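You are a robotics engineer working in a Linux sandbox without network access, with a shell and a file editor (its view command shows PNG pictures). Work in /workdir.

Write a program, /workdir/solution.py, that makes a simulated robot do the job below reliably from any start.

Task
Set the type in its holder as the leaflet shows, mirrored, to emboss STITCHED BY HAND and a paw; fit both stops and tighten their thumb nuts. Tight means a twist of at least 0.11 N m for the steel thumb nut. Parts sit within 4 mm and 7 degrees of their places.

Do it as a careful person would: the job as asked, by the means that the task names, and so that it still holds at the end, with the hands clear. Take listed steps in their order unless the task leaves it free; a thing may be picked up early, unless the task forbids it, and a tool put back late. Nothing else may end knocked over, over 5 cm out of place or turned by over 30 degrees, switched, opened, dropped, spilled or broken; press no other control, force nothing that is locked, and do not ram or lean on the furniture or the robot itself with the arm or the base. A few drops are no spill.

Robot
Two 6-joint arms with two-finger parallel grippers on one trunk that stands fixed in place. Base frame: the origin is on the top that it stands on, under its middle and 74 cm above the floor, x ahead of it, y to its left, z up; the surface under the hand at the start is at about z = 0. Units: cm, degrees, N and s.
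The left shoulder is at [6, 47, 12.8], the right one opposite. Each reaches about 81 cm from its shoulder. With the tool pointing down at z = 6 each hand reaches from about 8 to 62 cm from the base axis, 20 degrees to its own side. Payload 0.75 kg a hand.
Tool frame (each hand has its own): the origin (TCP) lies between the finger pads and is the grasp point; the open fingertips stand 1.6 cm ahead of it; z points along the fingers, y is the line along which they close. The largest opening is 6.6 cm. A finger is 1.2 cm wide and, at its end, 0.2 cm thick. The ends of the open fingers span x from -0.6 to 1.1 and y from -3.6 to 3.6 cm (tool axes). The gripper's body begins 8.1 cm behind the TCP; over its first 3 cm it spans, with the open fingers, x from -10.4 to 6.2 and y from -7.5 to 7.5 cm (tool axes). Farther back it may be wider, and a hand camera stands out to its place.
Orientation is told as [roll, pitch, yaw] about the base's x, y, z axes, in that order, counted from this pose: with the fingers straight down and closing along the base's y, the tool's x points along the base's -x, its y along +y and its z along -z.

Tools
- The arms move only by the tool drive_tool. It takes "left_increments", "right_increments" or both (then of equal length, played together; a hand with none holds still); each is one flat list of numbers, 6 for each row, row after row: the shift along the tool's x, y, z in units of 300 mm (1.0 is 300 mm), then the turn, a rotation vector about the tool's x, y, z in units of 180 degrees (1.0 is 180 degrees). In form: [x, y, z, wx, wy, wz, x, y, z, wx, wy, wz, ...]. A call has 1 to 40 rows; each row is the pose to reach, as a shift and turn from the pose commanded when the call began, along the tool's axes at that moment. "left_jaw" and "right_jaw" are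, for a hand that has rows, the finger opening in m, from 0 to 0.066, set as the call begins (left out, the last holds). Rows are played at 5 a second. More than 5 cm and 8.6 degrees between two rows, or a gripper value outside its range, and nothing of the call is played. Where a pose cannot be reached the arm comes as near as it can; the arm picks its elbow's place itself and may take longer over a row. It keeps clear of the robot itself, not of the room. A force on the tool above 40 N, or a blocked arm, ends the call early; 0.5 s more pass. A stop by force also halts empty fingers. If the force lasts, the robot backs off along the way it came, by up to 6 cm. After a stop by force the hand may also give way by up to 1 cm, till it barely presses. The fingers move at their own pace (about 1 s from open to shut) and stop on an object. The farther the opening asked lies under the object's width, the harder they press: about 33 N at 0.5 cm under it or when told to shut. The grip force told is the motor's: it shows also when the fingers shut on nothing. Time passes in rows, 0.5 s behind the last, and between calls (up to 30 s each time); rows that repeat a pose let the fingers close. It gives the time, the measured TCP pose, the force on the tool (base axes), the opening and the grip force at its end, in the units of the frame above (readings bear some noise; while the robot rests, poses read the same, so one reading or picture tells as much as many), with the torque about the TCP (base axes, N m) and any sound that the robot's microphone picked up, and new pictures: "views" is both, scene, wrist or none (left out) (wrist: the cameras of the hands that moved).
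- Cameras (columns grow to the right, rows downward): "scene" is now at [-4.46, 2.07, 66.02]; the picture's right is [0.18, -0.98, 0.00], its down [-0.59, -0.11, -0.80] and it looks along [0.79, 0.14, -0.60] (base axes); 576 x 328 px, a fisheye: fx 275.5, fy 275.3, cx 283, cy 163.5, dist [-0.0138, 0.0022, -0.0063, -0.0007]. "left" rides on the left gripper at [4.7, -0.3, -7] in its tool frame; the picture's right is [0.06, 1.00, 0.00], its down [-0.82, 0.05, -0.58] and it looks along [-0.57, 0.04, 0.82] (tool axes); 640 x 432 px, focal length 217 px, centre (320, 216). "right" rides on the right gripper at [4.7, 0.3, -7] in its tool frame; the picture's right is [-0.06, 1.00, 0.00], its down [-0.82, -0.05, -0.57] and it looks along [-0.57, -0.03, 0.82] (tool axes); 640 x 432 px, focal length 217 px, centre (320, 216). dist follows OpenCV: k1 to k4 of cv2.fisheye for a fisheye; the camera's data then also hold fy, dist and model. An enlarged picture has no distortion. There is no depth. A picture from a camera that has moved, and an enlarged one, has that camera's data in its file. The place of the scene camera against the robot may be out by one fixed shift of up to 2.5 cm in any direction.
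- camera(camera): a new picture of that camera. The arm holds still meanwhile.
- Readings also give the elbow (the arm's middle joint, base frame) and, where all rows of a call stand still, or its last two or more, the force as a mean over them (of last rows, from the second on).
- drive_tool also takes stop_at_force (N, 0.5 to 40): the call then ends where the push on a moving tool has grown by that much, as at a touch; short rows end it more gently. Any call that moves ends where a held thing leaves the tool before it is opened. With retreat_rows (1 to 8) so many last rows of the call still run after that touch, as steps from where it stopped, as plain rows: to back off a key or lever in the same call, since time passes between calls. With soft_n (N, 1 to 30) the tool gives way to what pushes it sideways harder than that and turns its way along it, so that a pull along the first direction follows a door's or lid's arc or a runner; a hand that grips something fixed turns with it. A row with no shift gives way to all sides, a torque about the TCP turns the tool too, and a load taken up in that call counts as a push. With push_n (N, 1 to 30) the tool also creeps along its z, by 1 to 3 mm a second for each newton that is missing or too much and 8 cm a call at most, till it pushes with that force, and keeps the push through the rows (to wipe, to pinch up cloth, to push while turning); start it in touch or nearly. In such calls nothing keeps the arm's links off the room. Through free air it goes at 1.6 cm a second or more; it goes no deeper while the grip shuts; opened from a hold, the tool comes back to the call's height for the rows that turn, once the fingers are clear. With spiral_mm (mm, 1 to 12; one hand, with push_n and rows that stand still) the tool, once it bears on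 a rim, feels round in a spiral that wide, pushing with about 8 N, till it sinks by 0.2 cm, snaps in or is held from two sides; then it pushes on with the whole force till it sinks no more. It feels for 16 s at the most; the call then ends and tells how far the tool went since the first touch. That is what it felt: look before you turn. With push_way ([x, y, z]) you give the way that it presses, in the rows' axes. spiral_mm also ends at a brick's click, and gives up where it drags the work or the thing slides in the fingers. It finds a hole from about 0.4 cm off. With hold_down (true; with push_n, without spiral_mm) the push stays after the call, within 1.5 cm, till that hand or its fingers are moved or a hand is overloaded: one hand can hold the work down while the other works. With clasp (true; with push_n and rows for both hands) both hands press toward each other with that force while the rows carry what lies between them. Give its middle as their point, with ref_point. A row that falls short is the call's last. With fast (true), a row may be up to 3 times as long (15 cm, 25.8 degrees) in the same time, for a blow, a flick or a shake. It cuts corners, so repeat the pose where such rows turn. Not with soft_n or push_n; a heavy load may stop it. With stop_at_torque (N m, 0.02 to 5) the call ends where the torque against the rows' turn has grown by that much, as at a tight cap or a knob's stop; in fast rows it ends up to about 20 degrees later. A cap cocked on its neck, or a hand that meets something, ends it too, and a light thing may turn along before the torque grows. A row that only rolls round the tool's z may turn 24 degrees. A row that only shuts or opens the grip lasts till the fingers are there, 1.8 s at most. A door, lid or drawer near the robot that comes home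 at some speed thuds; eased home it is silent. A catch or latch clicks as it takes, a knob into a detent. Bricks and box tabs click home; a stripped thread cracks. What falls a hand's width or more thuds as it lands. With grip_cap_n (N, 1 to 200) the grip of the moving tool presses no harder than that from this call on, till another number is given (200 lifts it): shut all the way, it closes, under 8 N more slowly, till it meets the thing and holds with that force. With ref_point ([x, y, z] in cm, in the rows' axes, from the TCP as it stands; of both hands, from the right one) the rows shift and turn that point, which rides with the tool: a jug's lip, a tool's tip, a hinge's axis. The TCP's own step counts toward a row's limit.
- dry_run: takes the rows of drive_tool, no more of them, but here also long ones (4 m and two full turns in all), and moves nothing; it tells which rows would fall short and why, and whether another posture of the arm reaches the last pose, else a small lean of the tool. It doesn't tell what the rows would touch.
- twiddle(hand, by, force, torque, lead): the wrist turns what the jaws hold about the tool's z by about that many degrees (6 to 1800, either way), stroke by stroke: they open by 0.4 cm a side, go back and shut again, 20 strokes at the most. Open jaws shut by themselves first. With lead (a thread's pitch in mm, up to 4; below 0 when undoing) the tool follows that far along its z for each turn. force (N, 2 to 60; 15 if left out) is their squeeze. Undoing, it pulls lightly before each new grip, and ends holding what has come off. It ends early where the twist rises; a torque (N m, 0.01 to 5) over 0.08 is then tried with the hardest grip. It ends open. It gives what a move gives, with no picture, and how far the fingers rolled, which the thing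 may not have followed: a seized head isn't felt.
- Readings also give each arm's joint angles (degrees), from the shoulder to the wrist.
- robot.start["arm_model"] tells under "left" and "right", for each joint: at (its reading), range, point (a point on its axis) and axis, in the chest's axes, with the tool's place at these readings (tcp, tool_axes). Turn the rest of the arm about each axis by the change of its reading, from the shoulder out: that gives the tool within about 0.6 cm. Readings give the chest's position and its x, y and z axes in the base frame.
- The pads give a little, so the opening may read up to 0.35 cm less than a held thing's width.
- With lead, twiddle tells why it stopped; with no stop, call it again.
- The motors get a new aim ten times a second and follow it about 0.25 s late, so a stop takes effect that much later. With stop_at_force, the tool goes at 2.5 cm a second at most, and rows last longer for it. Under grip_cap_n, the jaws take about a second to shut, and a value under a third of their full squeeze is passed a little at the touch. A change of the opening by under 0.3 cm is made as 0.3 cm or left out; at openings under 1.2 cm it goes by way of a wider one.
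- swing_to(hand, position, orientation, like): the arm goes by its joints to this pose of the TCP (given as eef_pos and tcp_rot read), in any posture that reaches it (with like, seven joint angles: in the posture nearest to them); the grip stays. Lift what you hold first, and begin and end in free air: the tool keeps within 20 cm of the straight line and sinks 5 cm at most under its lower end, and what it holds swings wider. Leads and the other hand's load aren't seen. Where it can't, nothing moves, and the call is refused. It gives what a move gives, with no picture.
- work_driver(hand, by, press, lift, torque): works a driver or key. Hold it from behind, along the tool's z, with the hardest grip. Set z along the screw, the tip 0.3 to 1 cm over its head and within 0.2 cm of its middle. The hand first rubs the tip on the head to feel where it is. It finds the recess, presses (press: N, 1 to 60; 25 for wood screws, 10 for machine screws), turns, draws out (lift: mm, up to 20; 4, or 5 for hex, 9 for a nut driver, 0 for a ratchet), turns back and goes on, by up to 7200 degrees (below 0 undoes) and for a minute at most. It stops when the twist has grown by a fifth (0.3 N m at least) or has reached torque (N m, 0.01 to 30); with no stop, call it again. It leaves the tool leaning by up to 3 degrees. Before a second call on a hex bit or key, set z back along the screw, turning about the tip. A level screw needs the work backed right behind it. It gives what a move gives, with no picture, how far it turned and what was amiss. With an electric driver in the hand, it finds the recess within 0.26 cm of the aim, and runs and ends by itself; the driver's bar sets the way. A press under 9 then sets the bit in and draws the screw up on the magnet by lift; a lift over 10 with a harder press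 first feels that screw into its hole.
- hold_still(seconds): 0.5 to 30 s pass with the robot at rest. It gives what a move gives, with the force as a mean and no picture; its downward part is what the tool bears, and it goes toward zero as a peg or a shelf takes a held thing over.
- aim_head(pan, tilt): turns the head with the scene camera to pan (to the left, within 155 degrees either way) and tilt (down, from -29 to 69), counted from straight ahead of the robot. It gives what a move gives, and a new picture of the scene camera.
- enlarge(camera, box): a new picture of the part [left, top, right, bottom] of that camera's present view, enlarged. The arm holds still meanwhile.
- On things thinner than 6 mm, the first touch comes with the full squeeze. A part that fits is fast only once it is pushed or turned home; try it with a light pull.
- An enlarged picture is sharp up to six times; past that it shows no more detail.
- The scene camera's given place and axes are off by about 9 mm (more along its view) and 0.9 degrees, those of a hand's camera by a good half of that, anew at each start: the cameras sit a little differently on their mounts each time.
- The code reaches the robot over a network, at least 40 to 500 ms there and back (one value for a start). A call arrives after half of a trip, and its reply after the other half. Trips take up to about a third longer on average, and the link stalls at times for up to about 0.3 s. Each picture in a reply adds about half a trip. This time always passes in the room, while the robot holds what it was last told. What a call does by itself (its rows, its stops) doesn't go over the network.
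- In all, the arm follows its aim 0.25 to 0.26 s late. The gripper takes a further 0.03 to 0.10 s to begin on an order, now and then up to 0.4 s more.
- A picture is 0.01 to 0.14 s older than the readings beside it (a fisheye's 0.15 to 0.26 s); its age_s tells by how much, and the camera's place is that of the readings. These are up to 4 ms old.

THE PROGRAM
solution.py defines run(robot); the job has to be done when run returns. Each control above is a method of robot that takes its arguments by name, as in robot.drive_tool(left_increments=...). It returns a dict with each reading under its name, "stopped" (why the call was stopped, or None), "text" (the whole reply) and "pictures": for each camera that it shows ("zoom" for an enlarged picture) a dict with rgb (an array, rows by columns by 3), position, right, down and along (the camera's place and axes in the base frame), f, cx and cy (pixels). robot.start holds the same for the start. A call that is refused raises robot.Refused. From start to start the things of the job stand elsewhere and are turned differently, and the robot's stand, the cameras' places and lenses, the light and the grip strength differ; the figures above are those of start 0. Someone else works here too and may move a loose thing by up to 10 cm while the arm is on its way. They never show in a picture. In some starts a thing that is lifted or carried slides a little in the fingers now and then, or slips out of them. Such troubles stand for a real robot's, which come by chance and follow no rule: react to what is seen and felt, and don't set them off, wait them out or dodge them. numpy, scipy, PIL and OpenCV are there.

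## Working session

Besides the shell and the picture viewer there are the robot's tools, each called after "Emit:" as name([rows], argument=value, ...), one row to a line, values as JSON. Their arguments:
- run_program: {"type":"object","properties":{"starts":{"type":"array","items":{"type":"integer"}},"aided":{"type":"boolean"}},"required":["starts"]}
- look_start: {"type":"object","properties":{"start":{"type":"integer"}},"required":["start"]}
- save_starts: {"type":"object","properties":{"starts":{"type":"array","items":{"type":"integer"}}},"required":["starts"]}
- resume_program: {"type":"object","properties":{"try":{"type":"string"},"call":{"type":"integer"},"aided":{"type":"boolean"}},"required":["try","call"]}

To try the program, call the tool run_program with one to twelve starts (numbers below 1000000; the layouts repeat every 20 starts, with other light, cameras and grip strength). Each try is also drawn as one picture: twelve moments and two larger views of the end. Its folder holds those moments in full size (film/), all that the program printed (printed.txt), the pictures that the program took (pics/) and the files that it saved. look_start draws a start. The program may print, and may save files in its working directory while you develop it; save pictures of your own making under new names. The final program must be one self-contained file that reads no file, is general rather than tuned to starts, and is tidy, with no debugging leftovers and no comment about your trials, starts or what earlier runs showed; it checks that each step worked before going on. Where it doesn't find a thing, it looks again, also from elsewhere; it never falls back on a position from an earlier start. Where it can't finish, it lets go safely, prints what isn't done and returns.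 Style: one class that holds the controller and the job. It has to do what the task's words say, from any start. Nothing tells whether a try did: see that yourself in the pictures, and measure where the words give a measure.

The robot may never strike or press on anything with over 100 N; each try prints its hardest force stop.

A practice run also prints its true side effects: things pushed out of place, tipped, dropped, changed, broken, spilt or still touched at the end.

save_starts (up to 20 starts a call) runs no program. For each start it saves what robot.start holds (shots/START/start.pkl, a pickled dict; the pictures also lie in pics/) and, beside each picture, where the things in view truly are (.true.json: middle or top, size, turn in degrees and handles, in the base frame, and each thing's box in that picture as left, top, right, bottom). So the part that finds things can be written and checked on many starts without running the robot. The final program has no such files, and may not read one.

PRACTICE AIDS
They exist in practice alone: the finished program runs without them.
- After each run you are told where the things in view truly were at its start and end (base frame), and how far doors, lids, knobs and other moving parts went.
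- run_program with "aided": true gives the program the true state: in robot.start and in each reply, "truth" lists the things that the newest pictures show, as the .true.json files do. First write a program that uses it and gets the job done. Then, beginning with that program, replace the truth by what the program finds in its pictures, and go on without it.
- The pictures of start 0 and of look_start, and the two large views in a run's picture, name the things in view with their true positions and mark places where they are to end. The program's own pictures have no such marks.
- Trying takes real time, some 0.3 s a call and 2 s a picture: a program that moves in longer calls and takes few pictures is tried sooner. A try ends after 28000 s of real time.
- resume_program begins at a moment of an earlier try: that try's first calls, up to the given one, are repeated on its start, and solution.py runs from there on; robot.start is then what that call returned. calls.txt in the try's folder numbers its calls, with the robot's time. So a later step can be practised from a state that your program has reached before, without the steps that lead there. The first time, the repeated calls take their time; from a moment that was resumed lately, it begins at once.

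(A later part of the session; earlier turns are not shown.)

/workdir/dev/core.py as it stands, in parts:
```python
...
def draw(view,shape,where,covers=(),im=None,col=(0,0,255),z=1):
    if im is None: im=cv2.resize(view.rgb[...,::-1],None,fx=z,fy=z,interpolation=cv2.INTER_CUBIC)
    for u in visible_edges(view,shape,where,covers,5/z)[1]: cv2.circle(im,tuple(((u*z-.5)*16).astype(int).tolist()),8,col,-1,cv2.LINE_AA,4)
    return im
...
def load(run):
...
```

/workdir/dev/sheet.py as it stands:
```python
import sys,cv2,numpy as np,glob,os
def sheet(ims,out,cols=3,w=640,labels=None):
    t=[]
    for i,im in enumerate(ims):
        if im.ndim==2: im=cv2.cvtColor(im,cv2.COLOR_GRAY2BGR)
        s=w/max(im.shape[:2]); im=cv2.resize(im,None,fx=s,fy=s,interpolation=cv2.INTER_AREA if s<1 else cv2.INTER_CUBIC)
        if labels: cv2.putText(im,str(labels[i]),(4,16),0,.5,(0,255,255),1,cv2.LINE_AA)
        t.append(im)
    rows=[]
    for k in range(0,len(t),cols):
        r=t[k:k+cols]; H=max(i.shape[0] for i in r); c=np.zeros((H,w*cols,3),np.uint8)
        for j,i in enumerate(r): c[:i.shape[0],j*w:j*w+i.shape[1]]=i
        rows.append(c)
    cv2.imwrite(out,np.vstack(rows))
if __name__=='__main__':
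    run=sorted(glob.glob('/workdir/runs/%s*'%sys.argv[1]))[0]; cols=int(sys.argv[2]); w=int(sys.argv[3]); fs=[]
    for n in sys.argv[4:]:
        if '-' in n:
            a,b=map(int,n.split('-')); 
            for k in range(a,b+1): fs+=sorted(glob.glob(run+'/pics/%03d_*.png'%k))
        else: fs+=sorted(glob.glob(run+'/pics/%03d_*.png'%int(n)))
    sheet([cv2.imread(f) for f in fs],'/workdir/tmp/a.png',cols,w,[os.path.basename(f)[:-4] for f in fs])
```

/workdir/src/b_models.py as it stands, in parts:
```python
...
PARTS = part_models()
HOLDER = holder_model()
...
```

Emit:
run_program(starts=[19,6,5,0], aided=true)

```text
start 19: the program ran to its end; ended at 896 s after 589 calls; force stops 0; side effects: none; picture: runs/015_start19/film.png
truly, at the start (base frame, cm): type holder middle [29.4, 0.4, 1.4], turned 10.0 degrees; letter s block middle [31.1, -16.3, 2.0], turned 139.0 degrees; letter t block middle [44.9, 33.0, 2.0], turned 53.0 degrees; letter i block middle [44.7, -30.9, 2.0], turned 89.0 degrees; letter t block middle [45.3, 39.7, 1.0], turned -2.0 degrees; letter c block middle [45.5, 17.0, 2.0], turned 100.0 degrees; letter e block middle [35.1, 35.5, 2.0], turned -91.0 degrees; letter d block middle [37.4, -21.7, 2.0], turned 100.0 degrees; letter b block middle [32.2, -21.8, 2.0], turned -112.0 degrees; letter y block middle [33.6, 16.5, 2.0], turned 6.0 degrees; space block middle [45.9, 28.0, 1.7], turned -62.0 degrees; letter h block middle [42.3, -27.8, 2.0], turned -177.0 degrees; letter a block middle [30.3, -37.7, 2.0], turned 67.0 degrees; letter n block middle [29.3, 19.3, 2.0], turned -163.0 degrees; letter d block middle [31.0, -30.6, 2.0], turned 57.0 degrees; paw block middle [45.6, 21.4, 2.0], turned -37.0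 degrees
truly, at the end (base frame, cm): type holder middle [29.4, 0.4, 1.4], turned 10.0 degrees; letter s block middle [36.4, 3.7, 2.0], turned 10.0 degrees; letter t block middle [34.9, 3.5, 2.0], turned 10.0 degrees; letter i block middle [33.7, 3.3, 2.0], turned -170.0 degrees; letter t block middle [32.5, 3.1, 2.0], turned 10.0 degrees; letter c block middle [30.9, 2.9, 2.0], turned 10.0 degrees; letter h block middle [44.5, -36.8, 2.0], turned -120.0 degrees; letter d block middle [37.4, -21.7, 2.0], turned 100.0 degrees; letter b block middle [37.2, -0.5, 2.0], turned 10.0 degrees; letter y block middle [35.8, -0.8, 2.0], turned 10.0 degrees; space block middle [34.6, -1.0, 1.7], turned -172.0 degrees; letter h block middle [29.4, 2.6, 2.0], turned 10.0 degrees; letter a block middle [30.3, -37.7, 2.0], turned 67.0 degrees; letter n block middle [29.3, 19.3, 2.0], turned -163.0 degrees; letter d block middle [26.4, 2.1, 2.0], turned 10.0 degrees; paw block middle [45.6, 21.4, 2.0], turned -37.0 degrees
 589   896 real 652 cpu 39 done 10

start 6: the program ran to its end; ended at 874 s after 690 calls; force stops 0; side effects: none; picture: runs/015_start6/film.png
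truly, at the start (base frame, cm): type holder middle [31.4, 0.8, 1.4], turned -13.0 degrees; letter s block middle [40.1, -15.0, 2.0], turned -61.0 degrees; letter t block middle [38.1, 16.3, 2.0], turned -94.0 degrees; letter i block middle [27.1, -26.9, 2.0], turned 158.0 degrees; letter t block middle [36.7, 36.9, 2.0], turned 122.0 degrees; letter c block middle [41.1, 12.1, 2.0], turned 130.0 degrees; letter h block middle [41.2, -25.9, 2.0], turned -34.0 degrees; letter e block middle [31.6, 32.7, 2.0], turned 163.0 degrees; letter d block middle [41.0, -38.5, 2.0], turned 110.0 degrees; letter b block middle [31.5, -32.1, 2.0], turned 125.0 degrees; letter y block middle [39.4, 32.7, 2.0], turned 11.0 degrees; space block middle [33.7, 12.4, 1.7], turned -132.0 degrees; letter h block middle [36.2, -42.5, 1.0], turned -172.0 degrees; letter a block middle [35.9, -36.1, 2.0], turned 140.0 degrees; letter n block middle [38.3, 26.9, 2.0], turned -176.0 degrees; letter d block middle [32.7, -15.6, 2.0], turned 137.0 degrees
truly, at the end (base frame, cm): type holder middle [32.1, 2.7, 1.4], turned -3.0 degrees; letter s block middle [39.6, 4.5, 2.0], turned -3.0 degrees; letter t block middle [38.0, 4.6, 2.0], turned -3.0 degrees; letter i block middle [36.8, 4.7, 2.0], turned 177.0 degrees; letter t block middle [35.5, 4.7, 2.0], turned -3.0 degrees; letter d block middle [41.0, -38.5, 2.0], turned 110.0 degrees; letter b block middle [39.4, 0.1, 2.0], turned -3.0 degrees; letter y block middle [37.1, 0.5, 2.4], turned 10.0 degrees; space block middle [33.7, 12.4, 1.7], turned -132.0 degrees; letter h block middle [15.7, -24.1, 1.2], turned -90.0 degrees; letter a block middle [35.9, -36.1, 2.0], turned 140.0 degrees; letter n block middle [38.3, 26.9, 2.0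], turned -176.0 degrees; letter d block middle [29.4, 5.0, 2.0], turned -3.0 degrees; paw block middle [27.3, 35.4, 2.0], turned -88.0 degrees; blue line stop middle [31.4, 27.0, 1.3], turned 6.0 degrees; blue line stop middle [30.2, -20.5, 1.3], turned -63.0 degrees
 690   874 real 747 cpu 112 done 9

start 5: the program ran to its end; ended at 588 s after 370 calls; force stops 0; side effects: none; picture: runs/015_start5/film.png
truly, at the start (base frame, cm): type holder middle [31.8, 0.1, 1.4], turned 39.0 degrees; letter s block middle [45.1, -29.5, 2.0], turned -90.0 degrees; letter t block middle [38.4, 13.3, 2.0], turned 171.0 degrees; letter i block middle [31.0, -36.8, 2.0], turned 49.0 degrees; letter t block middle [35.1, 36.1, 2.0], turned -99.0 degrees; letter c block middle [45.5, 14.4, 2.0], turned 40.0 degrees; letter h block middle [41.5, -24.8, 2.0], turned 117.0 degrees; letter e block middle [40.1, 22.0, 2.0], turned -122.0 degrees; letter d block middle [28.7, -43.4, 1.0], turned 20.0 degrees; letter b block middle [37.9, -19.3, 2.0], turned 149.0 degrees; letter y block middle [40.4, 28.0, 2.0], turned 164.0 degrees; space block middle [42.2, 36.0, 1.7], turned 97.0 degrees; letter h block middle [34.2, -33.3, 2.0], turned 101.0 degrees; letter a block middle [24.4, -13.8, 0.8], turned -65.0 degrees; letter n block middle [26.8, 36.5, 2.0], turned 96.0 degrees; letter d block middle [30.7, -23.9, 2.0], turned -63.0 degrees
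truly, at the end (base frame, cm): type holder middle [31.9, 0.1, 1.4], turned 39.0 degrees; letter s block middle [36.3, 6.4, 2.0], turned 39.0 degrees; letter t block middle [34.8, 5.1, 4.3], turned 37.0 degrees; letter i block middle [31.0, -36.8, 2.0], turned 49.0 degrees; letter t block middle [34.8, 5.1, 2.0], turned 39.0 degrees; letter c block middle [45.5, 14.4, 2.0], turned 40.0 degrees; letter h block middle [41.5, -24.8, 2.0], turned 117.0 degrees; letter e block middle [40.1, 22.0, 2.0], turned -122.0 degrees; letter d block middle [14.7, 6.4, 1.2], turned -151.0 degrees; letter b block middle [37.9, -19.3, 2.0], turned 149.0 degrees; letter y block middle [40.4, 28.0, 2.0], turned 164.0 degrees; space block middle [42.2, 36.0, 1.7], turned 97.0 degrees; letter h block middle [34.2, -33.3, 2.0], turned 101.0 degrees; letter a block middle [16.6, -13.7, 1.2], turned 30.0 degrees; letter n block middle [26.8, 36.5, 2.0], turned 96.0 degrees; letter d block middle [30.7, -23.9, 2.0], turned -63.0 degrees
 370   588 real 388 cpu 31 done 1

start 0: the program ran to its end; ended at 866 s after 713 calls; force stops 0; side effects: none; picture: runs/015_start0/film.png
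truly, at the start (base frame, cm): type holder middle [29.8, -0.7, 1.4], turned 101.0 degrees; letter s block middle [34.5, -14.0, 0.8], turned 178.0 degrees; letter t block middle [39.0, 25.1, 2.0], turned 68.0 degrees; letter i block middle [28.7, -15.3, 1.2], turned 133.0 degrees; letter t block middle [38.8, 13.9, 2.0], turned 48.0 degrees; letter c block middle [44.7, 26.2, 2.0], turned 18.0 degrees; letter h block middle [42.8, -44.1, 0.8], turned 165.0 degrees; letter e block middle [30.1, 26.6, 2.0], turned -56.0 degrees; letter d block middle [46.7, -31.2, 1.0], turned -76.0 degrees; letter b block middle [29.9, -31.6, 2.0], turned 157.0 degrees; letter y block middle [29.7, 32.1, 2.0], turned -15.0 degrees; space block middle [26.2, 37.9, 1.7], turned 124.0 degrees; letter h block middle [36.2, -33.1, 2.0], turned 8.0 degrees; letter a block middle [42.9, -37.0, 2.0], turned 82.0 degrees; letter n block middle [27.9, 18.6, 2.0], turned -162.0 degrees; letter d block middle [47.0, -26.6, 1.0], turned 99.0 degrees
truly, at the end (base frame, cm): type holder middle [29.8, -0.7, 1.4], turned 101.0 degrees; letter s block middle [26.2, 6.2, 2.0], turned 101.0 degrees; letter t block middle [26.6, 4.7, 2.0], turned 101.0 degrees; letter i block middle [26.8, 3.5, 2.0], turned 101.0 degrees; letter t block middle [27.0, 2.3, 2.0], turned 101.0 degrees; letter c block middle [27.3, 0.7, 2.0], turned 101.0 degrees; letter h block middle [31.3, 3.4, 2.0], turned 101.0 degrees; letter e block middle [27.9, -2.4, 2.0], turned 101.0 degrees; letter d block middle [28.2, -3.9, 2.0], turned 101.0 degrees; letter b block middle [30.6, 7.1, 2.0], turned 101.0 degrees; letter y block middle [30.9, 5.7, 2.0], turned 101.0 degrees; space block middle [31.1, 4.5, 1.7], turned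 101.0 degrees; letter h block middle [27.6, -0.9, 2.0], turned 101.0 degrees; letter a block middle [31.6, 1.8, 2.0], turned 101.0 degrees; letter n block middle [31.9, 0.2, 2.0], turned 101.0 degrees; letter d block middle [8.3, -18.2, 1.0], turned -70.0 degrees
 713   866 real 670 cpu 49 done 14
```

```bash
cd /workdir; cat > dev/tr.sh <<'E'
#!/bin/bash
# tr.sh RUNGLOB [lines before] [max setbacks]
for d in /workdir/runs/$1; do echo "--- $(basename $d)"; grep -E -m ${3:-20} -B${2:-0} 'Setback|Traceback|Error' $d/trace.txt | cut -c1-170; done
E
chmod +x dev/tr.sh; dev/tr.sh '015*' 0; dev/tr.sh '015*' 7 1
```

```text
--- 015_start0
 180   244 Setback: the D is not where it was
--
 596   749 Setback: the D was not in sight
--
 615   768 Setback: the D was not in sight
--
 634   787 Setback: the D was not in sight
--
 653   806 Setback: the D was not in sight
--
 672   824 Setback: the D was not in sight
--
 691   844 Setback: the D was not in sight
--
 710   862 Setback: the D was not in sight
--- 015_start19
 178   247 Setback: the T does not sit in its place
--
 468   737 Setback: the space does not sit in its place
--
 491   774 Setback: the space was not in sight
--
 510   797 Setback: the space was not in sight
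--
 529   821 Setback: the space was not in sight
--
 548   844 Setback: the space was not in sight
--
 567   868 Setback: the space was not in sight
--
 586   891 Setback: the space was not in sight
--- 015_start5
 182   287 Setback: the T does not sit in its place
--
 208   328 Setback: the T does not sit in its place
--
 271   454 Setback: the T was not in sight
--
 290   479 Setback: the T was not in sight
--
 310   506 Setback: the T was not in sight
--
 329   532 Setback: the T was not in sight
--
 348   557 Setback: the T was not in sight
--
 367   583 Setback: the T was not in sight
--- 015_start6
 144   195 Setback: the S is not where it was
--
 396   574 Setback: a pose is out of reach
--
 467   658 Setback: the Y was not in sight
--
 511   708 Setback: the Y was not in sight
--
 554   738 Setback: the Y was not in sight
--
 598   787 Setback: the Y was not in sight
--
 641   819 Setback: the Y was not in sight
--
 687   870 Setback: the Y was not in sight
--- 015_start0
 166   211   load [-0.    0.1   0.02  0.25  0.03  0.06] c0.70 gap 1.50
 168   219   load [ 0.    0.02 -0.    0.41 -0.07 -0.01] c0.67 gap 1.50
 170   221   touch: miss(holder axes) [0.   0.06 0.15] F [2.8, -1.9, 4.7]
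 172   224 == advance S
 175   232   examine [ 15.72 -12.2    1.06] 1.6 1.05 lean 90 rests 1 [ 15.75 -12.24   1.08]
 178   236  inspect 1.6 -> D 0.94 lean 90 [ 15.77 -12.33   0.98]
 178   236  plan right tilt 43 room 0.36 open 2.8 goal [ 16. -12.   0.] lean 0 cpu 0.1
 180   244 Setback: the D is not where it was
--- 015_start19
 167   236   holder [-0.17 -0.08  0.06 -0.62  0.02  0.24] c0.68 z 0.07 lean 0.9
 169   238   load [-0.   -0.    0.   -0.07  0.21  0.03] c0.73 gap 1.88
 170   238   holder [-0.03 -0.03 -0.1   0.13  0.26 -0.1 ] c0.59 z -0.02 lean 0.9
 173   242   touch: miss(holder axes) [ 0.11 -0.08  0.73] F [-2.5, 3.9, 11.3]
 174   244   touch: miss(holder axes) [ 0.01 -0.06  0.66] F [-13.9, 18.9, 7.1]
 177   247   holder [ 0.06  0.02 -0.07  0.31 -0.19 -0.34] c0.64 z -0.09 lean 0.5
 178   247  fitted T [ 0.15 -0.01  0.53 -0.21 -3.64  1.91] c0.70
 178   247 Setback: the T does not sit in its place
--- 015_start5
 171   274   holder [ 0.07  0.02  0.18 -0.14  0.12  0.17] c0.71 z 0.09 lean 0.5
 173   276   load [-0.03 -0.01 -0.01 -0.15  0.58  0.06] c0.69 gap 1.89
 174   276   holder [-0.06 -0.02 -0.05 -0.41  0.15 -0.02] c0.60 z 0.04 lean 0.9
 177   282   touch: miss(holder axes) [-0.12  0.03  0.03] F [2.7, -1.4, 4.6]
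 178   283   touch: miss(holder axes) [-0.53  0.05  0.01] F [-1.8, -2.2, 3.4]
 181   287   holder [ 0.02  0.01 -0.07  0.46 -0.27 -0.02] c0.73 z -0.03 lean 0.4
 182   287  fitted T [-0.55  0.04  0.01  0.19  1.52 -0.05] c0.81
 182   287 Setback: the T does not sit in its place
--- 015_start6
 131   167   load [-0.    0.13  0.07  0.46  0.03 -0.3 ] c0.87 gap 1.40
 134   180   load [-0.    0.    0.    0.    0.09 -0.04] c0.87 gap 1.40
 136   183   touch: miss(holder axes) [-0.03  0.08  0.06] F [-0.3, 2.0, 12.9]
 138   186 == advance S
 140   187   examine [13.98 -5.91  1.14] S 1.07 lean 0 rests 1 [13.92 -5.95  1.15]
 141   187  inspect S -> S 1.07 lean 0 [13.92 -5.95  1.15]
 141   187  plan left tilt 0 room 0.36 open 3.2 goal None cpu 0.1
 144   195 Setback: the S is not where it was
```

```bash
cd /workdir; t(){ awk -v a=$2 -v b=$3 '$1>=a&&$1<=b' runs/$1/trace.txt | cut -c1-130; echo; }; t 015_start19 455 475; t 015_start5 183 255 | grep -v -E 'load|holder'; t 015_start6 380 425; t 015_start0 180 200; cd dev; python - <<'E'
from core import *
ims=[];lab=[]
for r,ns in (('015_start19',(169,170,178,459,460,468)),('015_start0',(175,177,178,180,183)),('015_start6',(144,))):
  D=pickle.load(open('/workdir/runs/%s/log.pkl'%r,'rb'))
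  for l in D['log']:
    if l['n'] in ns:
        v=Record(rgb=cv2.imdecode(l['jpg'],1),f=l['f'],centre=l['centre'],camera=l['camera'],blurred={}); im=v.rgb[...,::-1].copy()
        if l.get('result'): draw(v,PARTS[l['result']['kind']],l['result']['pose'],im=im)
        elif l['fits']: name,g,p,c=l['fits'][-1]; draw(v,HOLDER if name=='holder' else PARTS[name],p,im=im)
        ims.append(im); lab.append('%s %d %s'%(r[9:],l['n'],l['tag']))
sheet(ims,'/workdir/tmp/a.png',4,480,lab)
E
```

```text
 456   726   load [-0.01 -0.01 -0.02 -0.18  0.02  0.1 ] c0.91 gap 1.88
 457   726   holder [ 0.02 -0.03  0.06 -0.15 -0.34  0.09] c0.70 z 0.01 lean 0.1
 459   728   load [-0.07 -0.01 -0.01 -0.39  1.91  0.22] c0.86 gap 1.88
 460   728   holder [-0.01  0.    0.05 -0.18  0.04  0.15] c0.68 z 0.06 lean 0.2
 463   733   touch: miss(holder axes) [ 0.14 -0.06  0.41] F [2.1, -4.8, 13.3]
 464   735   touch: miss(holder axes) [-0.08 -0.24  0.57] F [-13.4, 21.5, 3.1]
 467   737   holder [ 0.04  0.03 -0.09  0.18 -0.06 -0.22] c0.73 z -0.03 lean 0.1
 468   737  fitted space [ 0.25  0.01  0.71 -1.7   0.9  -0.26] c0.60
 468   737 Setback: the space does not sit in its place
 469   740   touch: miss(holder axes) [ 0.1  -0.29  0.68] F [-1.0, 2.7, -6.0]
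 470   741 == advance space
 473   751   examine [35.4  -0.83  2.42] Y 1.12 lean 0 rests 1 [36.44 -0.75  0.9 ]
 474   751  inspect space -> Y 1.12 lean 0 [36.44 -0.75  0.9 ]
 474   751 == advance space

 184   290 == advance T
 186   296   examine [37.95 13.16  1.91] T 1.10 lean 0 rests 1 [37.95 13.11  1.89]
 187   296  inspect T -> T 1.10 lean 0 [37.95 13.11  1.89]
 187   296  plan left tilt 0 room 0.36 open 3.2 goal None cpu 0.1
 208   328  fitted T [-0.39 -0.11  2.39 -0.2  -0.84 -1.7 ] c0.80
 208   328 Setback: the T does not sit in its place
 210   331 == advance T
 212   338   examine [34.17  4.98  4.04] None
 213   338  inspect T -> None
 213   338 == advance T
 216   345   examine [ 24.04 -14.08   1.22] 1.0 0.95 lean 89 rests 1 [ 24.03 -14.16   1.29]
 219   350  inspect 1.6 -> A 1.12 lean 90 [ 23.98 -14.03   0.92]
 219   350  plan right tilt 43 room 0.36 open 3.2 goal [ 16. -14.   0.] lean 0 cpu 0.1
 233   380 == advance T
 235   384   examine [ 28.29 -43.51   1.26] 1.5 0.89 lean 90 rests 1 [ 28.42 -43.6    1.87]
 240   395  inspect 1.6 -> D 1.02 lean 90 [ 28.44 -43.52   1.05]
 240   395  plan right tilt 43 room 0.36 open 2.8 goal [14.  6.  0.] lean 0 cpu 0.1
 254   427 == advance T

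 385   561   load [ 0.04  0.    0.06  0.07 -0.81  0.16] c0.93 gap 1.90
 387   565   load [-0.    0.    0.01  0.02  0.16  0.04] c0.91 gap 1.90
 388   565   holder [-0.05 -0.06  0.03  0.13 -0.06 -0.36] c0.73 z 0.04 lean 0.4
 390   567   load [-0.01 -0.    0.   -0.06  0.43  0.03] c0.81 gap 1.90
 391   567   holder [ 0.02 -0.03  0.04 -0.08  0.15  0.26] c0.61 z 0.08 lean 0.4
 394   571   touch: miss(holder axes) [-0.21  0.01  0.01] F [12.1, -20.8, 1.2]
 395   573   touch: miss(holder axes) [-0.29  0.03  0.03] F [-6.0, 5.1, 0.8]
 396   574 Setback: a pose is out of reach
 397   575 == advance Y
 400   585   examine [ 36.43 -42.36   1.17] 1.5 0.92 lean 87 rests 0 [ 36.66 -42.37   1.99]
 405   595  inspect 1.6 -> H 0.96 lean 91 [ 36.74 -42.33   1.12]
 405   595  plan right tilt 43 room 0.36 open 2.8 goal [ 16. -24.   0.] lean 0 cpu 0.1
 412   609   load [-0.    0.01  0.04  0.28  0.07 -0.13] c0.73 gap 1.50
 414   616   load [ 0.    0.03 -0.    0.54  0.   -0.06] c0.70 gap 1.50
 416   619   touch: miss(holder axes) [ 0.09 -0.05  0.14] F [-1.9, -3.2, 15.5]
 418   622 == advance Y
 423   628   examine [ 37.13 -36.69   1.4 ] A 1.18 lean 0 rests 1 [ 36.31 -36.     1.97]

 180   244 Setback: the D is not where it was
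 181   245   touch: miss(holder axes) [ 0.02  0.   -0.03] F [0.4, 0.6, -7.0]
 182   246 == advance S
 184   254   examine [ 42.18 -44.46   1.25] 1.6 0.88 lean 89 rests 1 [ 42.32 -44.5    1.1 ]
 187   258  inspect 1.6 -> H 0.84 lean 90 [ 42.4  -44.49   1.11]
 187   258  plan right tilt 43 room 0.36 open 3.2 goal [ 22.  -22.    0.8] lean 0 cpu 0.1
 194   271   load [-0.07 -0.    0.02 -0.04 -0.31 -0.23] c0.79 gap 1.90
 196   277   load [-0.03  0.   -0.   -0.03  0.43 -0.07] c0.76 gap 1.90
 198   279   touch: miss(holder axes) [ 0.1  -0.03  0.14] F [-1.2, 1.8, 7.4]
 200   282 == advance S
```

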